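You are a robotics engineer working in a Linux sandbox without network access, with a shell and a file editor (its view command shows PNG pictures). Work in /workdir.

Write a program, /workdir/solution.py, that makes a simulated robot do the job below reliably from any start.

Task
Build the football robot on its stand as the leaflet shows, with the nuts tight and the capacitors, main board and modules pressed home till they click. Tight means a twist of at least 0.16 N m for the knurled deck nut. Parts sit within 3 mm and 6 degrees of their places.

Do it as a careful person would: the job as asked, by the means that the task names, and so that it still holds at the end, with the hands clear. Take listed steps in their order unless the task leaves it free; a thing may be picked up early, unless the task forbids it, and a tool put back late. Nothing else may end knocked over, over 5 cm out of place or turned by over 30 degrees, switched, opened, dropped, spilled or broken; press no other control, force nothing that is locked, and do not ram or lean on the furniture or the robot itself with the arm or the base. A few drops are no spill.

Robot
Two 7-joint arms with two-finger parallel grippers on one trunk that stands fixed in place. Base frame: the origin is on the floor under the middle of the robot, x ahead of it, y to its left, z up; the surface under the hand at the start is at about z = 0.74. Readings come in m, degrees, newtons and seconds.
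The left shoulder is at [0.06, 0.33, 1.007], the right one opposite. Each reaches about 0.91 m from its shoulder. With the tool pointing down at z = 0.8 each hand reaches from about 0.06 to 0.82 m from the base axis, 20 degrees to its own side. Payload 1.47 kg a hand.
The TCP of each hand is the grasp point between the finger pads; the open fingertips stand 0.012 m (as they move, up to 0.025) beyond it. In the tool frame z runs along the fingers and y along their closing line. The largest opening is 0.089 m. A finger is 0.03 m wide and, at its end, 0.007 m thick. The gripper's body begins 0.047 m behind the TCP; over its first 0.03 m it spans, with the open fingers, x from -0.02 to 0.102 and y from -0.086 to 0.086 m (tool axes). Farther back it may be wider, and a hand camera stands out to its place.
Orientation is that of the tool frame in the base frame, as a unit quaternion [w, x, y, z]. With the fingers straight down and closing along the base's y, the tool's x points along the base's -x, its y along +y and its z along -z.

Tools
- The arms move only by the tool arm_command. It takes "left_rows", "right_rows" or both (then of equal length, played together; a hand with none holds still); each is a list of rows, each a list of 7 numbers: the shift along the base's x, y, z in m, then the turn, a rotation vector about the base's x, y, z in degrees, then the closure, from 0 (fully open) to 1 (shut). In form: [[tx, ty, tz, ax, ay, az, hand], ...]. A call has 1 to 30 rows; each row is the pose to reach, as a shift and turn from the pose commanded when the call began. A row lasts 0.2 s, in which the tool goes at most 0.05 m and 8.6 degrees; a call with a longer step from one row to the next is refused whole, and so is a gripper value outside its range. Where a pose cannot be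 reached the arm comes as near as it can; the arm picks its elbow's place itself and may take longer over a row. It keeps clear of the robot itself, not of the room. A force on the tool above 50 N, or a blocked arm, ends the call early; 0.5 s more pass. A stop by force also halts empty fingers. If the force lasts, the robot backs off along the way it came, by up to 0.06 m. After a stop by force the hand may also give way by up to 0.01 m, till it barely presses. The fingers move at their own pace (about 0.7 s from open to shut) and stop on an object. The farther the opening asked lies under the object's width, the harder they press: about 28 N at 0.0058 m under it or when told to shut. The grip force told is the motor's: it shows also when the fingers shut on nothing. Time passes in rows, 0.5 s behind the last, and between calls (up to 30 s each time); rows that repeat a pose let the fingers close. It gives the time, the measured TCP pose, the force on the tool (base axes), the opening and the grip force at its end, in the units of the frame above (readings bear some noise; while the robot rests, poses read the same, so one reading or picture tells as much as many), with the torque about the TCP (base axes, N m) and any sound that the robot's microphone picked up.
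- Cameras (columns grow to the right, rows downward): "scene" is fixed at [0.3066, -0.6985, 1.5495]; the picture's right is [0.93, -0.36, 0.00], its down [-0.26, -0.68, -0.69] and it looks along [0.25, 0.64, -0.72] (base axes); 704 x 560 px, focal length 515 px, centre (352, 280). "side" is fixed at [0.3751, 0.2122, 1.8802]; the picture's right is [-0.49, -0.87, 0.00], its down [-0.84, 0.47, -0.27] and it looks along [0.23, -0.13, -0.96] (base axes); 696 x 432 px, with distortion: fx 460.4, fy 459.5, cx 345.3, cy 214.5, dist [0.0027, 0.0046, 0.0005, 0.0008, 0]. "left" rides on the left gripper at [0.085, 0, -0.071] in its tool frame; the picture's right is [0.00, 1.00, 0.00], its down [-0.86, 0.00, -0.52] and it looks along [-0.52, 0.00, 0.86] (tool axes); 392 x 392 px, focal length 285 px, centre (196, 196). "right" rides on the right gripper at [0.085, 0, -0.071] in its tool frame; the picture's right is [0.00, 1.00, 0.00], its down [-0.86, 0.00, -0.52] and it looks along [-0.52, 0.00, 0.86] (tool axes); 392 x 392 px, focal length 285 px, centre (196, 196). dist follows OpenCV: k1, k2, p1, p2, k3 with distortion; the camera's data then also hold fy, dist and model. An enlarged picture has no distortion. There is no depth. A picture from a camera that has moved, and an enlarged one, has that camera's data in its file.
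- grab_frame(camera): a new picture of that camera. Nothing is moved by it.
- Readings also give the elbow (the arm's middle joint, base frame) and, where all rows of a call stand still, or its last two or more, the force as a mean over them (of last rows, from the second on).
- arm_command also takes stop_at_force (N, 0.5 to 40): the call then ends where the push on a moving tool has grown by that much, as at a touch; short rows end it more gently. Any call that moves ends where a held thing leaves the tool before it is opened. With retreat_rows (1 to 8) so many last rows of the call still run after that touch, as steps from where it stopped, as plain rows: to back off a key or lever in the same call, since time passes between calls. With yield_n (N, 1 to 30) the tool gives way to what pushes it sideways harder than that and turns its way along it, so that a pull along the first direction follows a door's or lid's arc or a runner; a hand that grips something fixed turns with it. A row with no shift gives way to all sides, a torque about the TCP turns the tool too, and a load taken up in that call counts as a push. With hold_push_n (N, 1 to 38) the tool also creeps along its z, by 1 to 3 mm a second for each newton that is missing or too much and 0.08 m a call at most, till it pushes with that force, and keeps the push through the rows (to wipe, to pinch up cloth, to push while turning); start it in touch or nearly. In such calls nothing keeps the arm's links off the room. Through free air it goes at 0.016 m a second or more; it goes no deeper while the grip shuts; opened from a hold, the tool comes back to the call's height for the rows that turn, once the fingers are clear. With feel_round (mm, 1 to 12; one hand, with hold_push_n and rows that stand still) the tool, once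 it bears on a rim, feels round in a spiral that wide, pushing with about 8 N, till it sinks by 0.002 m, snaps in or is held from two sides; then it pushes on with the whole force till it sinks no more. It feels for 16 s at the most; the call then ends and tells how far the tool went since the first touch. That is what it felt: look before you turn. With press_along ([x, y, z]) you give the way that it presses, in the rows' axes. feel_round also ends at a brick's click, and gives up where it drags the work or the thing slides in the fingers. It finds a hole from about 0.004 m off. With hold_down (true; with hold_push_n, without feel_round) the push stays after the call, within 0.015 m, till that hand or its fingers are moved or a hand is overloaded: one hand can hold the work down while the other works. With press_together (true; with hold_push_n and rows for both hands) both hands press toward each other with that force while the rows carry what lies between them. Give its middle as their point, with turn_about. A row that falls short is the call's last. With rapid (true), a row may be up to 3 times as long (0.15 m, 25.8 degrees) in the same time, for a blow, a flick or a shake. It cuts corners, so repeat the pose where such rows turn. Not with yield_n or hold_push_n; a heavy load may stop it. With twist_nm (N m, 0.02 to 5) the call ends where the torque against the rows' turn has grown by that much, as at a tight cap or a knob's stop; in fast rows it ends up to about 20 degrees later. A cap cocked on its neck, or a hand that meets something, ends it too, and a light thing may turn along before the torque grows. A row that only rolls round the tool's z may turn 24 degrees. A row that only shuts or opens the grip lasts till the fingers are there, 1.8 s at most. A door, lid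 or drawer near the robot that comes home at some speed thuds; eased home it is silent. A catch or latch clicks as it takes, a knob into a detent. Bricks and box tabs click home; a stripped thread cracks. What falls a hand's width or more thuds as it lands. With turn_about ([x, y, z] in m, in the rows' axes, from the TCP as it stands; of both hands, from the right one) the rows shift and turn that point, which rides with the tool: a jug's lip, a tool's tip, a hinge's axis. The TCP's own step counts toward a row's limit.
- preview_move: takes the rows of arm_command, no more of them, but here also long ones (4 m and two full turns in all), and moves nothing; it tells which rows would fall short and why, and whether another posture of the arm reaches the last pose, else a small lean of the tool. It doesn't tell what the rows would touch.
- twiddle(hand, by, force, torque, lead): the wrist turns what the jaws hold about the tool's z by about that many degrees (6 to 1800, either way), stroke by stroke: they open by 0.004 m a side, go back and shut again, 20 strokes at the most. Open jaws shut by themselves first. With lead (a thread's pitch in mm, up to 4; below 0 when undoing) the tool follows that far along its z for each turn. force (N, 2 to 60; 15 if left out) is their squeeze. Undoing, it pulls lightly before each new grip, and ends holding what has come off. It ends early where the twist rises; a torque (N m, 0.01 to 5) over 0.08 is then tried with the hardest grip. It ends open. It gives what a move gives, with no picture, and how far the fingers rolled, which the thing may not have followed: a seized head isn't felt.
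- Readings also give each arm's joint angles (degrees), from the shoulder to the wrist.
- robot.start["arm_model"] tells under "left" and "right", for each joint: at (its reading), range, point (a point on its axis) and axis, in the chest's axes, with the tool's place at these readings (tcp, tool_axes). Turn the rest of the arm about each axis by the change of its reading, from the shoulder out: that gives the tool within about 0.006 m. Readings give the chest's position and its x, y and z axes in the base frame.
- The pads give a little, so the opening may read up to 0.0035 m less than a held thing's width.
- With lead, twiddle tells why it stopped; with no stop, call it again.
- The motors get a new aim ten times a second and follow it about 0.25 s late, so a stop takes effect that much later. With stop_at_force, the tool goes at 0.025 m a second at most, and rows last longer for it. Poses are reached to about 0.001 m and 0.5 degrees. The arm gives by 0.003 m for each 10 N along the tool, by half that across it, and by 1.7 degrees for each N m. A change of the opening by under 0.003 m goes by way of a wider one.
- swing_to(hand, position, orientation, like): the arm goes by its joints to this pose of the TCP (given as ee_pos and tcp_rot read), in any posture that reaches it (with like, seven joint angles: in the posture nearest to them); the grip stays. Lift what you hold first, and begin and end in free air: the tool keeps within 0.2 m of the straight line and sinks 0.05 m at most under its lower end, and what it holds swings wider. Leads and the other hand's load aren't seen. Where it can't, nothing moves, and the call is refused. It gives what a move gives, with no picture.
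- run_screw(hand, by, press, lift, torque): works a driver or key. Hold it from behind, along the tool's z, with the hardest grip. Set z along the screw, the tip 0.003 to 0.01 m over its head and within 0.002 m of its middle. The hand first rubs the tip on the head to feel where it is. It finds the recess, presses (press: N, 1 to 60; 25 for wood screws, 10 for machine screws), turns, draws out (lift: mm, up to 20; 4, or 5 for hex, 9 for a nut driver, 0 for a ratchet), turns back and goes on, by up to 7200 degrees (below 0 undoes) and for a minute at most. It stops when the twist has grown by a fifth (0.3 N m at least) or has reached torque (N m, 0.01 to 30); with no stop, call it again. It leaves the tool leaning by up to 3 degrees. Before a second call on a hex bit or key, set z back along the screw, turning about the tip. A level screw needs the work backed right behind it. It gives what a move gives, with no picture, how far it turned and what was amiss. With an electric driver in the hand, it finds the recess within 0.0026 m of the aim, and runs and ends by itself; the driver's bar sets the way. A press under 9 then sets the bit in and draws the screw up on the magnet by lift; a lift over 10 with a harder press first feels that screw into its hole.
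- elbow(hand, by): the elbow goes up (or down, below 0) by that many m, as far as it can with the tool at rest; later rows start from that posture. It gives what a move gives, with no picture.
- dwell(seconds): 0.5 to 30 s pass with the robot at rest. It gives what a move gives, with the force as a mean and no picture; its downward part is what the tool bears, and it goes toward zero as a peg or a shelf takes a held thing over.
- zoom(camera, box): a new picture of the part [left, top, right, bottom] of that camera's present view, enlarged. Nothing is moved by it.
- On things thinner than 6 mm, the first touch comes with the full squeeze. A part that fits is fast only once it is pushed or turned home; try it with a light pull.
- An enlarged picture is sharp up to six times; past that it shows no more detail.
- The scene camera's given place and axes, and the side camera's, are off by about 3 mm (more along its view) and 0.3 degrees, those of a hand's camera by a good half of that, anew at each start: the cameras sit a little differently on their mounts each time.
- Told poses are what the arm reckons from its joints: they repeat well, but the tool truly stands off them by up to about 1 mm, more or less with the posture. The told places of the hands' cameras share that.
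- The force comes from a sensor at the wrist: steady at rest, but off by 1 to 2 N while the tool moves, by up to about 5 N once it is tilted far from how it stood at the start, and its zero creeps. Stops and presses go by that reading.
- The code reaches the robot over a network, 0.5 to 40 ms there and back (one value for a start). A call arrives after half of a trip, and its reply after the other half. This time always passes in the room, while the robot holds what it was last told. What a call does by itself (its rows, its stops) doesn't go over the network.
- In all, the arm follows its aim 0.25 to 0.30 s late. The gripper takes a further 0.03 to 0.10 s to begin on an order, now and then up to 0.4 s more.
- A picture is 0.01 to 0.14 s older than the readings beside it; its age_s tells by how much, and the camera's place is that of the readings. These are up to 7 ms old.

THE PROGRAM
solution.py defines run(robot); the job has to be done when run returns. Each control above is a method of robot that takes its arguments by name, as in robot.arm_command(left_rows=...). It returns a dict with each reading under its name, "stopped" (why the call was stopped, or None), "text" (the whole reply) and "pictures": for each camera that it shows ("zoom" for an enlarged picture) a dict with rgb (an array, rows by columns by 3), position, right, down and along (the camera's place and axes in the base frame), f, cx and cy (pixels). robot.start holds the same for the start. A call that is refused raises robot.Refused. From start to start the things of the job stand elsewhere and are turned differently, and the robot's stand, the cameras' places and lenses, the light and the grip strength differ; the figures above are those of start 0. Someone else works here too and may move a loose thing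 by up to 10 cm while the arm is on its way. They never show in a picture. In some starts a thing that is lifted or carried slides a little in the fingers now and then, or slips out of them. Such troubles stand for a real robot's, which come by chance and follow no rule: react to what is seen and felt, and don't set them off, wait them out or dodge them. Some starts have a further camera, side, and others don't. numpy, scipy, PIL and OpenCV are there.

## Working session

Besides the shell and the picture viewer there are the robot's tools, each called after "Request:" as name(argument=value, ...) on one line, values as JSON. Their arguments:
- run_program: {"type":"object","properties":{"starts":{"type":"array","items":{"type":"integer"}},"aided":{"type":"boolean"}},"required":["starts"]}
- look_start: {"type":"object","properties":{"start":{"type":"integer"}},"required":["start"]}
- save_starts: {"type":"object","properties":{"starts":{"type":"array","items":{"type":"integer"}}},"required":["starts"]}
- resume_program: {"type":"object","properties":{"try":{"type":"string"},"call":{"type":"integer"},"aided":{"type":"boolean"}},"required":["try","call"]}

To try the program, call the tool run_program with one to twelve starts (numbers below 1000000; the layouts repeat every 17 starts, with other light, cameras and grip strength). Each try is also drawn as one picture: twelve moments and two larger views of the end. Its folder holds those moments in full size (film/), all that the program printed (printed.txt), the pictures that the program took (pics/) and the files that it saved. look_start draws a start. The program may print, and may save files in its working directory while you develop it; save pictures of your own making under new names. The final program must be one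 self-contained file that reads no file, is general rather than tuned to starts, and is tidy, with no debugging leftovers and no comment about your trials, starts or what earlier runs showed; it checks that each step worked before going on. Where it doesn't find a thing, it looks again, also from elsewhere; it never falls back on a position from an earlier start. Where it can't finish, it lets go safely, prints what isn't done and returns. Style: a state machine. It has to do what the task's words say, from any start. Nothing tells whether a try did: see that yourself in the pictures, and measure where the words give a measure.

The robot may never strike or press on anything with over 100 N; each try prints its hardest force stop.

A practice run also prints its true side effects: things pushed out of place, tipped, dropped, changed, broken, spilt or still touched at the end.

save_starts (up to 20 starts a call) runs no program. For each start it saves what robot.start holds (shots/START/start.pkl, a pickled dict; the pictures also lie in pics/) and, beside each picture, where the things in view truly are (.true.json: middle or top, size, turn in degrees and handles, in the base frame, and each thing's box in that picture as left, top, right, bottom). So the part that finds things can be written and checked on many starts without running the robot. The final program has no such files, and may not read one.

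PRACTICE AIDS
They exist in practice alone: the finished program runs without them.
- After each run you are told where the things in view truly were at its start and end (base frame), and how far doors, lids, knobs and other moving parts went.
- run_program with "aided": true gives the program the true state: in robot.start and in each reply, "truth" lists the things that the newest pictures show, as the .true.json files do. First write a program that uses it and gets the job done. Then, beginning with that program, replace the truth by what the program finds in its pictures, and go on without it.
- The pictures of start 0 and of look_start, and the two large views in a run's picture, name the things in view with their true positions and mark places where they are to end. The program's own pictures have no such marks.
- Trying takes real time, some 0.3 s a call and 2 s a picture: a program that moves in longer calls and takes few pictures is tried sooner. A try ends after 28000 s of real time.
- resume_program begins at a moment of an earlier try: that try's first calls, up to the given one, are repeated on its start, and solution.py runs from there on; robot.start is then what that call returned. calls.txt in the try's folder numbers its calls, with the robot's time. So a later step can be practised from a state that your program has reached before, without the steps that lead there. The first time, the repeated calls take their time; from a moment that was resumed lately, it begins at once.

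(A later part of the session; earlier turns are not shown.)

View /tmp/m.png

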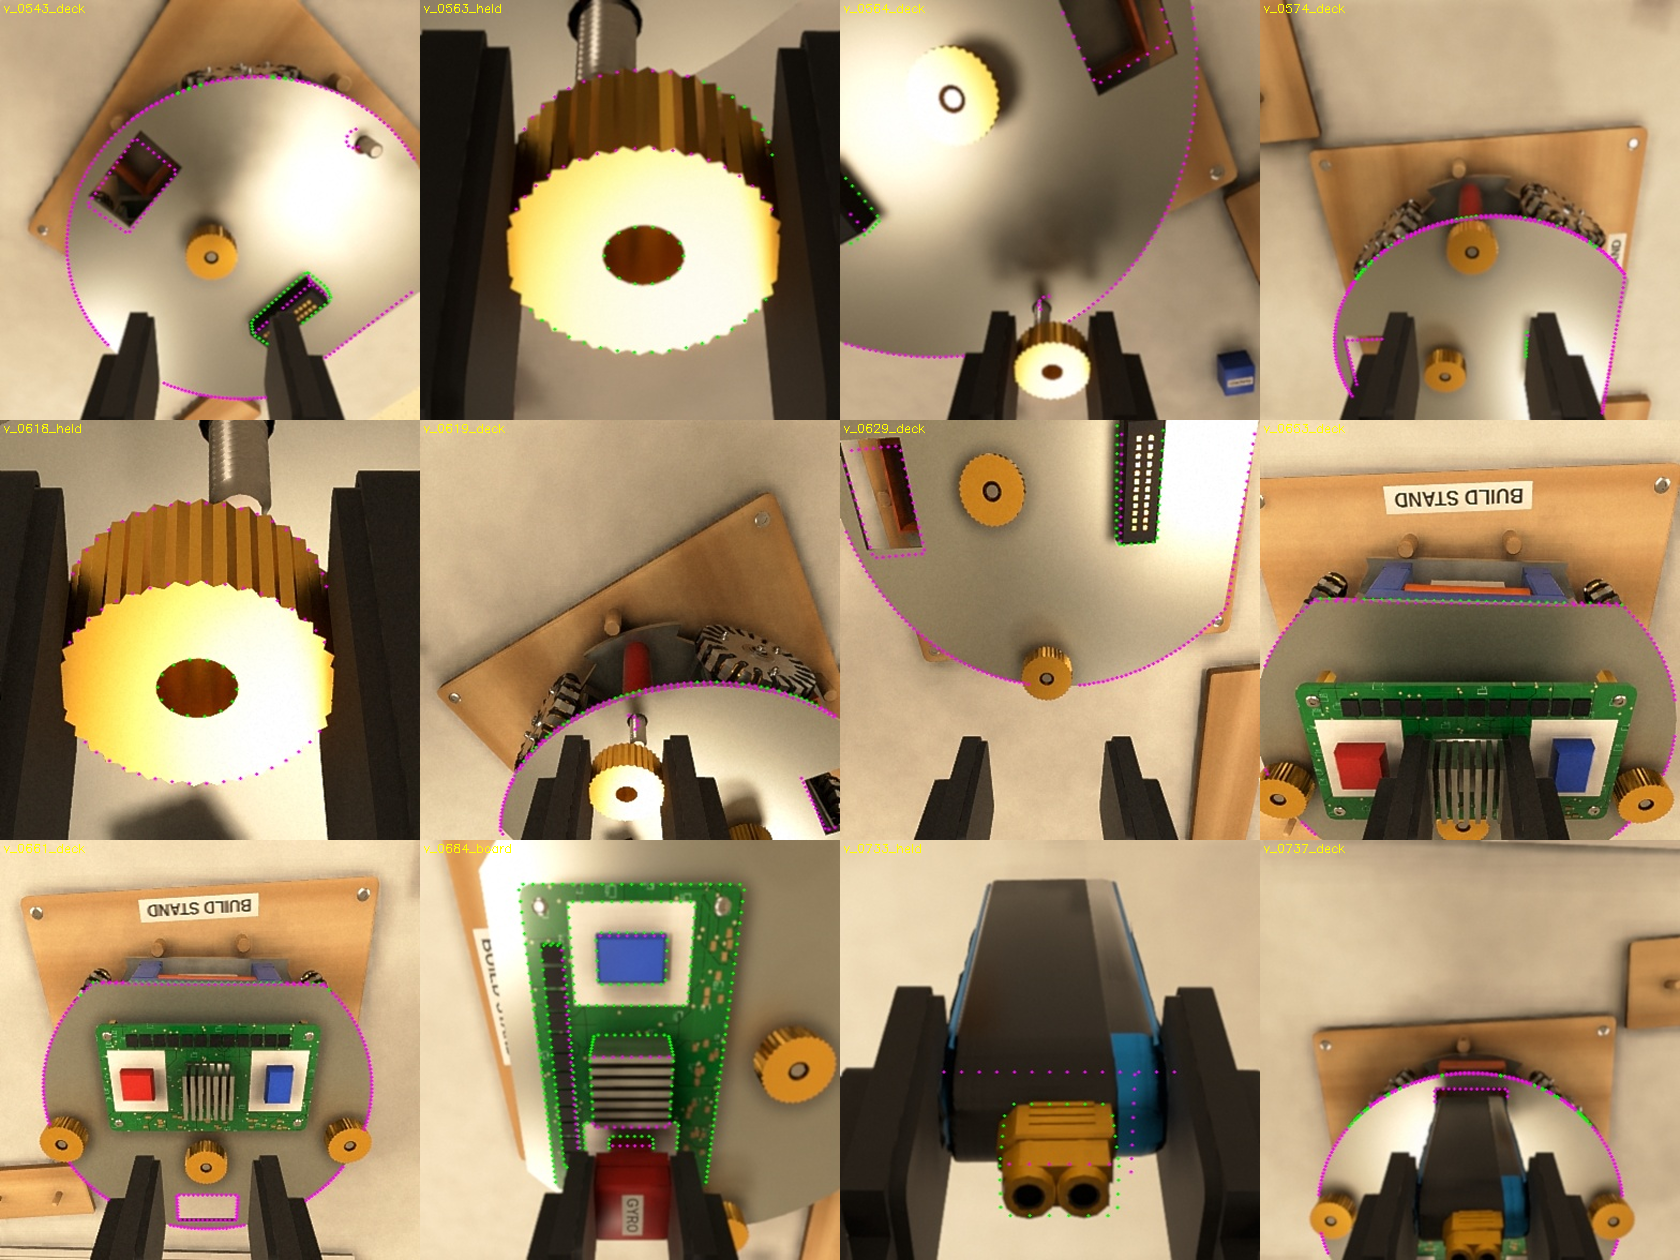

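```bash
cd /workdir && ls && wc -l src/*.py && cat src/10_geometry.py src/15_paints.py
```

```text
__pycache__
dev
pics
runs
shots
solution.py
src
start0
  248 src/10_geometry.py
   70 src/15_paints.py
  106 src/20_models.py
  397 src/30_vision.py
  188 src/35_finding.py
  186 src/40_hands.py
  200 src/50_planning.py
  306 src/60_job.py
 1701 total
import contextlib
import dataclasses
import enum
import functools
import itertools

import cv2
import numpy as np
from scipy import ndimage
from scipy.spatial import ConvexHull, cKDTree
from scipy.spatial.transform import Rotation

# ---------------------------------------------------------------- geometry

X, Y, Z = np.eye(3)


def unit(v):
    v = np.asarray(v, float)
    return v / np.maximum(np.linalg.norm(v, axis=-1, keepdims=True), 1e-12)


def pose(at=(0, 0, 0), rot=None):
    """A 4 x 4 pose from a place and a rotation matrix."""
    T = np.eye(4)
    T[:3, 3] = at
    if rot is not None:
        T[:3, :3] = rot
    return T


def shift(x=0.0, y=0.0, z=0.0):
    return pose((x, y, z))


def turn(axis, degrees=1.0):
    """The pose that turns about an axis through the origin."""
    return pose(rot=Rotation.from_rotvec(np.asarray(axis, float) * degrees, degrees=True).as_matrix())


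def inv(T):
    return pose(-T[:3, :3].T @ T[:3, 3], T[:3, :3].T)


def apply(T, points):
    return np.asarray(points, float) @ T[:3, :3].T + T[:3, 3]


def rotvec(T):
    return Rotation.from_matrix(T[:3, :3]).as_rotvec(degrees=True)


def nudge(T, step):
    """T shifted by step[:3] and turned about its own origin by the rotation vector step[3:]."""
    return pose(T[:3, 3] + step[:3], turn(step[3:])[:3, :3] @ T[:3, :3])


def offset(T, ref):
    """The step that nudges ref onto T."""
    return np.r_[T[:3, 3] - ref[:3, 3], rotvec(T @ inv(ref))]


def apart(A, B):
    """Distance and angle between two poses."""
    step = offset(A, B)
    return np.linalg.norm(step[:3]), np.linalg.norm(step[3:])


def angle(a, b):
    return np.degrees(np.arccos(np.clip(unit(a) @ unit(b), -1, 1)))


def swing(a, b):
    """The shortest turn that takes direction a to direction b."""
    return turn(unit(np.cross(a, b)), angle(a, b))


def heading(v):
    return np.degrees(np.arctan2(v[1], v[0]))


def levelled(T):
    return pose(T[:3, 3]) @ turn(Z, heading(T[:3, 0]))


def arc(radius, start, stop, count):
    a = np.radians(np.linspace(start, stop, count))
    return radius * np.c_[np.cos(a), np.sin(a)]


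def spread(lo, hi, step):
    """The middles of equal pieces of about that length."""
    count = int(abs(hi - lo) / step + 0.937) or 1
    return lo + (hi - lo) * (np.arange(count) + 0.5) / count


# ---------------------------------------------------------------- solid models

class Solid:
    """A convex prism of one paint: a counter-clockwise outline swept from lo to hi along a frame's z."""

    def __init__(self, outline, lo, hi, paint, frame=np.eye(4), bevel=0.0, radius=None):
        self.outline, self.lo, self.hi = np.asarray(outline, float), lo, hi
        self.paint, self.frame, self.bevel, self.radius = paint, frame, bevel, radius
        self.sides = np.roll(self.outline, -1, 0) - self.outline
        self.normals = unit(np.c_[self.sides[:, 1], -self.sides[:, 0], np.zeros(len(self.sides))])

    def moved(self, T):
        return Solid(self.outline, self.lo, self.hi, self.paint, T @ self.frame, self.bevel, self.radius)

    def planes(self):
        normals = np.r_[self.normals, [Z, -Z]]
        reach = np.r_[np.sum(self.normals[:, :2] * self.outline, 1), self.hi, -self.lo]
        normals = normals @ self.frame[:3, :3].T
        return np.c_[normals, reach + normals @ self.frame[:3, 3]]

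    def corners(self):
        return apply(self.frame, [[*p, z] for p in self.outline for z in (self.lo, self.hi)])

    def rim(self, step):
        """Places round the outline, with their outward normals."""
        if self.radius:
            a = spread(0, 2 * np.pi, min(step / self.radius, 0.6))
            return [(self.radius * n, n) for n in np.c_[np.cos(a), np.sin(a), 0 * a]]
        return [(np.r_[p + side * s, 0], n) for p, side, n in zip(self.outline, self.sides, self.normals)
                for s in spread(0, 1, step / np.linalg.norm(side))]

    def edges(self, step):
        """Rows of: centre of rounding, tangent, both face normals (zero on a rod's side), rounding radius."""
        b, rows = self.bevel, []
        flat = self.hi - self.lo < 0.3
        for p, n in self.rim(step):
            for z, up in ((self.hi, Z),) if flat else ((self.lo, -Z), (self.hi, Z)):
                rows.append([*(p + z * Z - b * (n + up)), *np.cross(Z, n), *n, *up, b])
        for z in () if flat else spread(self.lo + b, self.hi - b, step):
            if self.radius:
                rows += [[0, 0, z, 0, 0, way, 0, 0, 0, 0, 0, 0, self.radius] for way in (1, -1)]
                continue
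            for p, n, m in zip(self.outline, self.normals, np.roll(self.normals, 1, 0)):
                if n @ m < 0.9:
                    rows.append([*(np.r_[p, z] - b * (n + m)), *Z, *n, *m, b])
        rows = np.array(rows)
        rows[:, :12] = (rows[:, :12].reshape(-1, 3) @ self.frame[:3, :3].T).reshape(-1, 12)
        rows[:, :3] += self.frame[:3, 3]
        return rows

    def skin(self, step):
        """Rows of: a point of the surface, its normal, the area that it stands for."""
        rim, heights = self.rim(step), spread(self.lo, self.hi, step)
        area = np.linalg.norm(self.sides, axis=1).sum() * (self.hi - self.lo) / len(rim) / len(heights)
        rows = [[*(p + z * Z), *n, area] for p, n in rim for z in heights] if area > 0.1 * step else []
        (x0, y0), (x1, y1) = self.outline.min(0), self.outline.max(0)
        grid = np.array([[x, y] for x in spread(x0, x1, step) for y in spread(y0, y1, step)])
        inside = grid[(grid @ self.normals[:, :2].T <= np.sum(self.normals[:, :2] * self.outline, 1)).all(1)]
        area = (x1 - x0) * (y1 - y0) / len(grid)
        rows += [[*p, z, *up, area] for p in inside for z, up in ((self.lo, -Z), (self.hi, Z))]
        rows = np.array(rows).reshape(-1, 7)
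        return np.c_[apply(self.frame, rows[:, :3]), rows[:, 3:6] @ self.frame[:3, :3].T, rows[:, 6]]


def span(extent):
    """A pair of limits; one number stands for a width about zero."""
    return (-extent / 2, extent / 2) if np.isscalar(extent) else tuple(sorted(extent))


def box(xs, ys, zs, paint, bevel=0.0):
    (x0, x1), (y0, y1) = span(xs), span(ys)
    return Solid([[x0, y0], [x1, y0], [x1, y1], [x0, y1]], *span(zs), paint, bevel=bevel)


def rod(axis, through, diameter, ends, paint, bevel=0.0):
    """A cylinder through a point; its ends are measured from there along the axis."""
    count = 8 if diameter < 8 else 14 if diameter < 30 else 22
    outline = arc(diameter / (1 + np.cos(np.pi / count)), 0, 360, count + 1)[:-1]
    frame = pose(through) @ (turn(X, 180) if axis[2] == -1 else swing(Z, axis))
    return Solid(outline, *span(ends), paint, frame, bevel, diameter / 2)


def patch(xs, ys, z, paint):
    return box(xs, ys, (z - 0.05, z + 0.05), paint)


def spot(axis, at, diameter, paint):
    return rod(axis, at, diameter, 0.1, paint)


def fence(xs, ys, wall, height, paint):
    """Four walls round a pocket."""
    (x0, x1), (y0, y1), zs = span(xs), span(ys), (0, height)
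    return [box((x0 - wall, x1 + wall), ends, zs, paint) for ends in ((y0 - wall, y0), (y1, y1 + wall))] + \
           [box(ends, ys, zs, paint) for ends in ((x0 - wall, x0), (x1, x1 + wall))]


def placed(T, solids):
    return [s.moved(T) for s in solids]


class Shape:
    """Solids that move as one, with the samples that fitting and clearance checks need."""

    def __init__(self, solids, step=2.0):
        self.solids, self.step = solids, step
        planes = [s.planes() for s in solids]
        self.planes = np.concatenate(planes)
        self.first = np.cumsum([0] + [len(p) for p in planes[:-1]])
        self.paints = np.array([PAINT_NAMES.index(s.paint) for s in solids])
        corners = np.concatenate([s.corners() for s in solids])
        self.corners = corners[ConvexHull(corners).vertices]
        self.middle = (corners.min(0) + corners.max(0)) / 2
        self.radius = np.linalg.norm(corners - self.middle, axis=1).max()
        self.round = all(s.radius and abs(s.frame[2, 2]) > 0.99 for s in solids)

    def edges(self):
        """Edge samples and the solid of each."""
        rows = [s.edges(self.step) for s in self.solids]
        return np.concatenate(rows), np.repeat(np.arange(len(rows)), [len(r) for r in rows])

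    def skin(self):
        """Surface samples that lie open, and the paint of each."""
        rows = [s.skin(1.6 * self.step) for s in self.solids]
        paints = np.repeat(self.paints, [len(r) for r in rows])
        rows = np.concatenate(rows)
        lies_open = self.distance(rows[:, :3] + 0.02 * rows[:, 3:6]) > 0
        return rows[lies_open], paints[lies_open]

    def cloud(self):
        return np.r_[self.skin[0][:, :3], self.corners]

    def distance(self, points):
        """About how far points lie outside the shape; below zero inside."""
        beyond = points @ self.planes[:, :3].T - self.planes[:, 3]
        return np.maximum.reduceat(beyond, self.first, 1).min(1)

    def cast(self, origins, rays):
        """Distance to the first hit of each ray (inf where none) and the solid that is hit."""
        planes = self.planes.astype(np.float32)
        slope = rays.astype(np.float32) @ planes[:, :3].T
        slope[np.abs(slope) < 1e-7] = 1e-7
        t = (planes[:, 3] - np.atleast_2d(origins).astype(np.float32) @ planes[:, :3].T) / slope
        enter = np.maximum.reduceat(np.where(slope < 0, t, -np.inf), self.first, 1)
        leave = np.minimum.reduceat(np.where(slope > 0, t, np.inf), self.first, 1)
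        enter[(enter > leave) | (enter < 0)] = np.inf
        return enter.min(1), enter.argmin(1)


# ---------------------------------------------------------------- paints

DARK, RED, ORANGE, YELLOW, GREEN, BLUE, WOOD, GREY, EDGE = HUES = range(9)

# Typical colour of each paint, the hue that it answers to, and those that it may give rise to under some light.
PAINTS = {
    "metal": ((125, 120, 100), {}, (DARK, YELLOW, WOOD)),
    "plate": ((125, 120, 100), {GREY: 0.6}, (DARK, YELLOW, WOOD)),
    "black": ((35, 32, 28), {DARK: 0.85}, ()),
    "print": ((110, 100, 85), {GREY: 0.4, EDGE: 0.7}, HUES),
    "red": ((170, 25, 20), {RED: 1}, (DARK, ORANGE)),
    "orange": ((175, 65, 20), {ORANGE: 1}, (DARK, RED, YELLOW, WOOD)),
    "yellow": ((205, 140, 35), {YELLOW: 1}, (ORANGE, WOOD)),
    "green": ((25, 85, 35), {GREEN: 0.9}, (DARK,)),
    "blue": ((45, 65, 140), {BLUE: 1}, (DARK,)),
    "teal": ((15, 85, 115), {BLUE: 0.7}, (DARK,)),
    "wood": ((180, 125, 65), {WOOD: 1}, (ORANGE, YELLOW)),
    "white": ((215, 200, 170), {}, (YELLOW,)),
    "paper": ((215, 200, 170), {}, HUES),
    "finger": ((30, 28, 25), {}, HUES),
    "table": ((185, 170, 145), {}, ()),
}
PAINT_NAMES = list(PAINTS)
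PAINT_RGB = np.array([rgb for rgb, _, _ in PAINTS.values()], float)
PAINT_HUES = np.array([[hues.get(hue, 0) for hue in HUES] for _, hues, _ in PAINTS.values()], np.float32)
SHINY = np.isin(PAINT_NAMES, ["metal", "plate"])
VIVID = np.isin(PAINT_NAMES, ["black", "red", "orange", "green", "blue"])


def table_colour(rgb, on_table):
    """The colour of the bare table in a picture: that of the brighter ones among the paler pixels."""
    pixels = rgb[on_table if on_table.mean() > 0.1 else np.ones_like(on_table)][::7].astype(float)
    paleness = pixels[:, 2] / (pixels[:, 0] + 30)
    pixels = pixels[(paleness > 0.8 * np.percentile(paleness, 85)) & (pixels[:, 1] >= 0.7 * np.percentile(pixels[:, 1], 85))]
    return np.percentile(pixels, 60, axis=0) + 1 if len(pixels) else PAINT_RGB[-1]


def thin_edges(smooth):
    """Lines one pixel wide along the sharp edges, from 0 to 1 by their contrast."""
    dx, dy = cv2.Sobel(smooth, -1, 1, 0), cv2.Sobel(smooth, -1, 0, 1)
    strength = np.maximum(np.sqrt(np.sum(dx * dx + dy * dy, 2)) / 3 - 14, 0)
    return (cv2.Canny(dx.astype(np.int16), dy.astype(np.int16), 20, 30, L2gradient=True) > 0) * strength / (strength + 20)


def blur_hue(layer, hue, blur):
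    """A blurred hue map; that of the edges keeps its strength whatever the blur."""
    layer = cv2.GaussianBlur(layer, (0, 0), blur)
    return 1.2 * np.tanh(1.6 * blur * layer) if hue == EDGE else layer


def hue_maps(rgb, smooth, white):
    """How much each pixel looks like each of HUES, given the colour of the bare table."""
    colour = (rgb / white).astype(np.float32)
    hue = (cv2.cvtColor(colour, cv2.COLOR_RGB2HSV)[..., 0] + 60) % 360 - 60
    value = colour.max(2)
    strength = (value - colour.min(2)) / (value + 0.15)

    def band(x, *knots):
        return np.interp(x, knots, (0, 1, 1, 0)[:len(knots)])

    vivid = band(strength, 0.36, 0.52)
    glare = band(colour[..., 1], 1.16, 1.28)
    maps = [vivid * band(hue, -35, -20, 9, 15), vivid * band(hue, 9, 15, 26, 32),
            np.maximum(band(strength, 0.43, 0.56) * band(hue, 26, 33, 62, 75), 0.8 * glare),
            band(strength, 0.15, 0.3) * band(hue, 75, 95, 170, 190) * (1 - glare),
            band(strength, 0.28, 0.44) * band(hue, 185, 200, 250, 270) * (1 - glare),
            band(strength, 0.18, 0.28, 0.45, 0.56) * band(hue, 20, 28, 42, 50) * band(value, 0.35, 0.55)]
    plain = np.clip(1 - sum(maps), 0, 1)
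    dark, grey = plain * (1 - band(value, 0.25, 0.5)), plain * (1 - band(value, 0.55, 0.9))
    return np.dstack([dark, *maps, grey * (1 - dark), thin_edges(smooth)]).astype(np.float32)
```

```bash
cd /workdir && cat src/20_models.py
```

```text
# ---------------------------------------------------------------- the things of the job
# Each part is modelled as it sits in the finished robot: x to the right, y to the back, z up from its foot.

TABLE = 740.0
CHASSIS_TOP = 27.3
DECK_LEVEL, DECK_THICK = 58.0, 2.5
POSTS, POST_HEIGHT = ((0, 25), (76, 10), (-76, 10)), 73.0
WHEELS = [turn(Z, a - 90) @ shift(58.15) for a in (136, -136, 59, -59)]


def ring(x, y):
    outer, inner = arc(14.9, 15, 375, 13), arc(11.9, 15, 375, 13)
    return [Solid([inner[k], outer[k], outer[k + 1], inner[k + 1]], 0, 8.2, "black", shift(x, y)) for k in range(12)]


def chassis_solids():
    plate = [(44.7, -70), (79.5, -11), (72.9, 31.2), (28.2, 74.5)]
    solids = [Solid(plate + [(-x, y) for x, y in plate[::-1]], -3, 0, "metal")]
    solids += [Solid(np.r_[arc(87.5, a, b, 6), arc(74, b, a, 2)], -3, 0, "metal")
               for a, b in ((-9.5, 24.5), (68, 112), (155.5, 189.5))]
    solids += ring(34, 2) + ring(-34, 2)
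    solids += fence(27.6, (-42.9, 8.9), 2.5, 6.8, "orange") + fence(37.2, (57.9, 79.1), 2.2, 16, "orange")
    solids += [rod(Z, (x, y, 0), 5.9, (0, POST_HEIGHT), "metal", 0.5) for x, y in POSTS]
    pins = [(32, -60, 0), (-32, -60, 0)] + [apply(T, (0, y, 0)) for T in WHEELS for y in (12, -12)]
    return solids + [rod(Z, pin, 4, (0, 7.2), "metal", 0.8) for pin in pins]


def drive_solids():
    solids = [box((-12, 14.7), 38, (0, 8), "metal"), box((12.1, 14.7), 38, (8, 56.1), "metal", 0.5),
              box((9.3, 12.1), 36.6, (17, 55), "green", 0.4), rod(X, (0, 0, 36), 35.6, (-7.9, 9.3), "black", 0.8),
              spot(-X, (-7.9, 0, 36), 12.6, "metal"), spot(X, (28.5, 0, 21.2), 5.5, "metal"),
              rod(X, (0, 0, 21.2), 37.5, (15.7, 19.7), "black"),
              rod(X, (0, 0, 21.2), 53.6, (19.7, 28.5), "metal", 0.5)]
    solids += [spot(way * Z, (0, y, 4 + 4 * way), 4.9, "black") for y in (12, -12) for way in (1, -1)]
    roller = rod(Y, (24.1, 0, 23), 10.6, 2.8, "black", 1)
    return solids + [roller.moved(shift(z=21.2) @ turn(X, k * 360 / 21)) for k in range(21)]


def module_solids(wide, deep, paint):
    return [box(wide + 0.2, deep + 0.2, (0, 7), paint), box(wide, deep, (7, 16), paint, 0.6), patch(16, 6, 16, "white")]


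def deck_solids():
    return [Solid(arc(87.5, -53.1, 233.1, 48), 0, DECK_THICK, "plate"), box(39.8, (-34.8, -20.9), (DECK_THICK, 13), "black"),
            patch(37.8, (57.6, 79.4), DECK_THICK, "table")] + [spot(Z, (x, y, DECK_THICK), 7.4, "table") for x, y in POSTS]


CHASSIS = Shape(chassis_solids(), 2.5)
CHASSIS_ON_STAND = Shape(CHASSIS.solids + [box(210, 210, (-CHASSIS_TOP, 8 - CHASSIS_TOP), "wood", 1)], 2.5)
DRIVE = Shape(drive_solids())
DECK = Shape(deck_solids(), 3)
SOLENOID = Shape([box(26, 50, (0, 2), "metal", 0.4), box(26, (-25, -22.4), (0, 28), "metal", 1),
                  box(26, (22.4, 25), (0, 28), "metal", 1), rod(Y, (0, 0, 15.2), 25, 44.8, "orange"),
                  rod(Y, (0, 0, 15.2), 8, (-41.8, -25), "metal"), box(34, (-45, -41.8), (8, 20.2), "metal", 1)])
DRIBBLER = Shape([box(75.9, 16, (42.2, 54), "blue", 1.4), box((26, 38), 16, (0, 42.2), "blue", 0.3),
                  box((-38, -26), 16, (0, 42.2), "blue", 0.3), rod(X, (0, 0, 30.8), 12.8, 52, "orange"),
                  spot(Z, (32, 0, 54.3), 4.4, "metal"), spot(Z, (-32, 0, 54.3), 4.4, "metal")])
CAPACITOR = Shape([rod(Z, (0, 0, 0), 22, (0, 50), "black", 1.4), spot(Z, (0, 0, 50), 17.1, "metal"),
                   rod(Z, (0, 0, 0), 22.2, (29.7, 35.8), "yellow")], 1.5)
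SLEEVE = Shape([rod(Z, (0, 0, 0), 12.9, (0, 58), "red", 0.5), spot(Z, (0, 0, 58), 6.8, "black"),
                spot(-Z, (0, 0, 0), 6.8, "black")], 1.5)
NUT = Shape([rod(Z, (0, 0, 0), 22.5, (4.3, 14), "yellow"), rod(Z, (0, 0, 0), 12, (0, 4.3), "yellow"),
             spot(Z, (0, 0, 14), 6.4, "black"), spot(-Z, (0, 0, 0), 6.4, "black")], 1.5)
BOARD = Shape([box(99.9, 56, (11.8, 13.9), "green"), box(22.1, 22.1, (13.9, 30.2), "metal"),
               box((-39, -27), 17.9, (13.9, 19.5), "blue", 0.3), box((25.5, 40.5), 14.9, (13.9, 19.5), "red", 0.3),
               patch((19.9, 46.1), 32.2, 13.9, "white"), patch((-46.1, -19.9), 32.2, 13.9, "white"),
               box(72.9, (-23.5, -18.1), (13.9, 17.3), "black")]
              + [rod(Z, (x, y, 0), 5, (0, 11.8), "yellow") for x in (45, -45) for y in (23, -23)], 2.5)
GYRO = Shape(module_solids(22.8, 22.8, "red"), 1.5)
RADIO = Shape(module_solids(19.8, 25.8, "blue"), 1.5)
BATTERY = Shape([box(34.6, 18.4, (0, 95), "black", 2.5), box(15, 8.4, (95, 109), "yellow", 1),
                 box((-9, 11), (-9.3, -9.2), (5, 51), "white"), box((10, 17.5), 18.6, (82, 95.1), "teal", 2.5),
                 box((-17.4, -17.3), 13, (22, 86), "metal"), box((17.3, 17.4), 13, (22, 81), "metal")], 2.5)
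RAIL = Shape([box(325, 50, (0, 11.5), "wood", 0.5)], 5)
RACK = Shape([box(250, 56, (0, 9), "wood", 0.5)] + placed(shift(82, 0, 9), fence(38, 23, 3, 16, "wood")), 5)
LEAFLET = Shape(placed(turn(X, 55.5), [box(420, (10, 312), (-3, 0), "paper"), patch((-200, 48), (287, 307), 0, "print")]
                       + [spot(Z, (82 * column, y, 0), 62, "print") for column in range(-2, 3) for y in (133, 225)]
                       + [spot(Z, (x, 50, 0), size, "print") for x, size in ((-160, 45), (-40, 68), (119, 68))]), 8)


# ---------------------------------------------------------------- the hand

FULL_OPENING = 89.0
CAMERA_SIZE, CAMERA_FOCUS = 392, 285.0
HAND_CAMERA = pose((85, 0, -71), turn(Y, -31.13)[:3, :3] @ turn(Z, 90)[:3, :3])


def tip_depth(opening):
    """How far the fingertips stand beyond the TCP."""
    return np.sqrt(57 ** 2 - (opening / 2 - 8.5) ** 2) - 32.2


@functools.lru_cache(None)
def fingers(opening):
    """Both fingers with their links, in the tool frame."""
    y, z = opening / 2, tip_depth(opening)
    link = [(y + 3, z - 37), (y - 2, z - 72), (y + 25, z - 100), (y + 50 - y / 5, z - 64 - y / 3), (y + 17, z - 40)]
    one = [box(30, (y, y + 7), (z - 38, z), "finger"), box(17, (y + 7, y + 13), (z - 40, z - 8), "finger"),
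           Solid(link, -14, 14, "finger", pose(rot=np.array([Y, Z, X]).T))]
    return Shape(one + placed(turn(Z, 180), one), 4)


PALM = Shape([box(54, 102, (-110, -46), "finger"), box(76, 102, (-170, -110), "finger"),
              rod(Z, (0, 0, 0), 100, (-300, -170), "finger"), box((-57, -27), 34, (-124, -77), "finger")]
             + placed(HAND_CAMERA, [box(28, 26, (-27, 0), "finger"), box(14, (0, 80), (-21, -7), "finger")]), 6)
PALM_FRONT = Shape(PALM.solids[:1])
```

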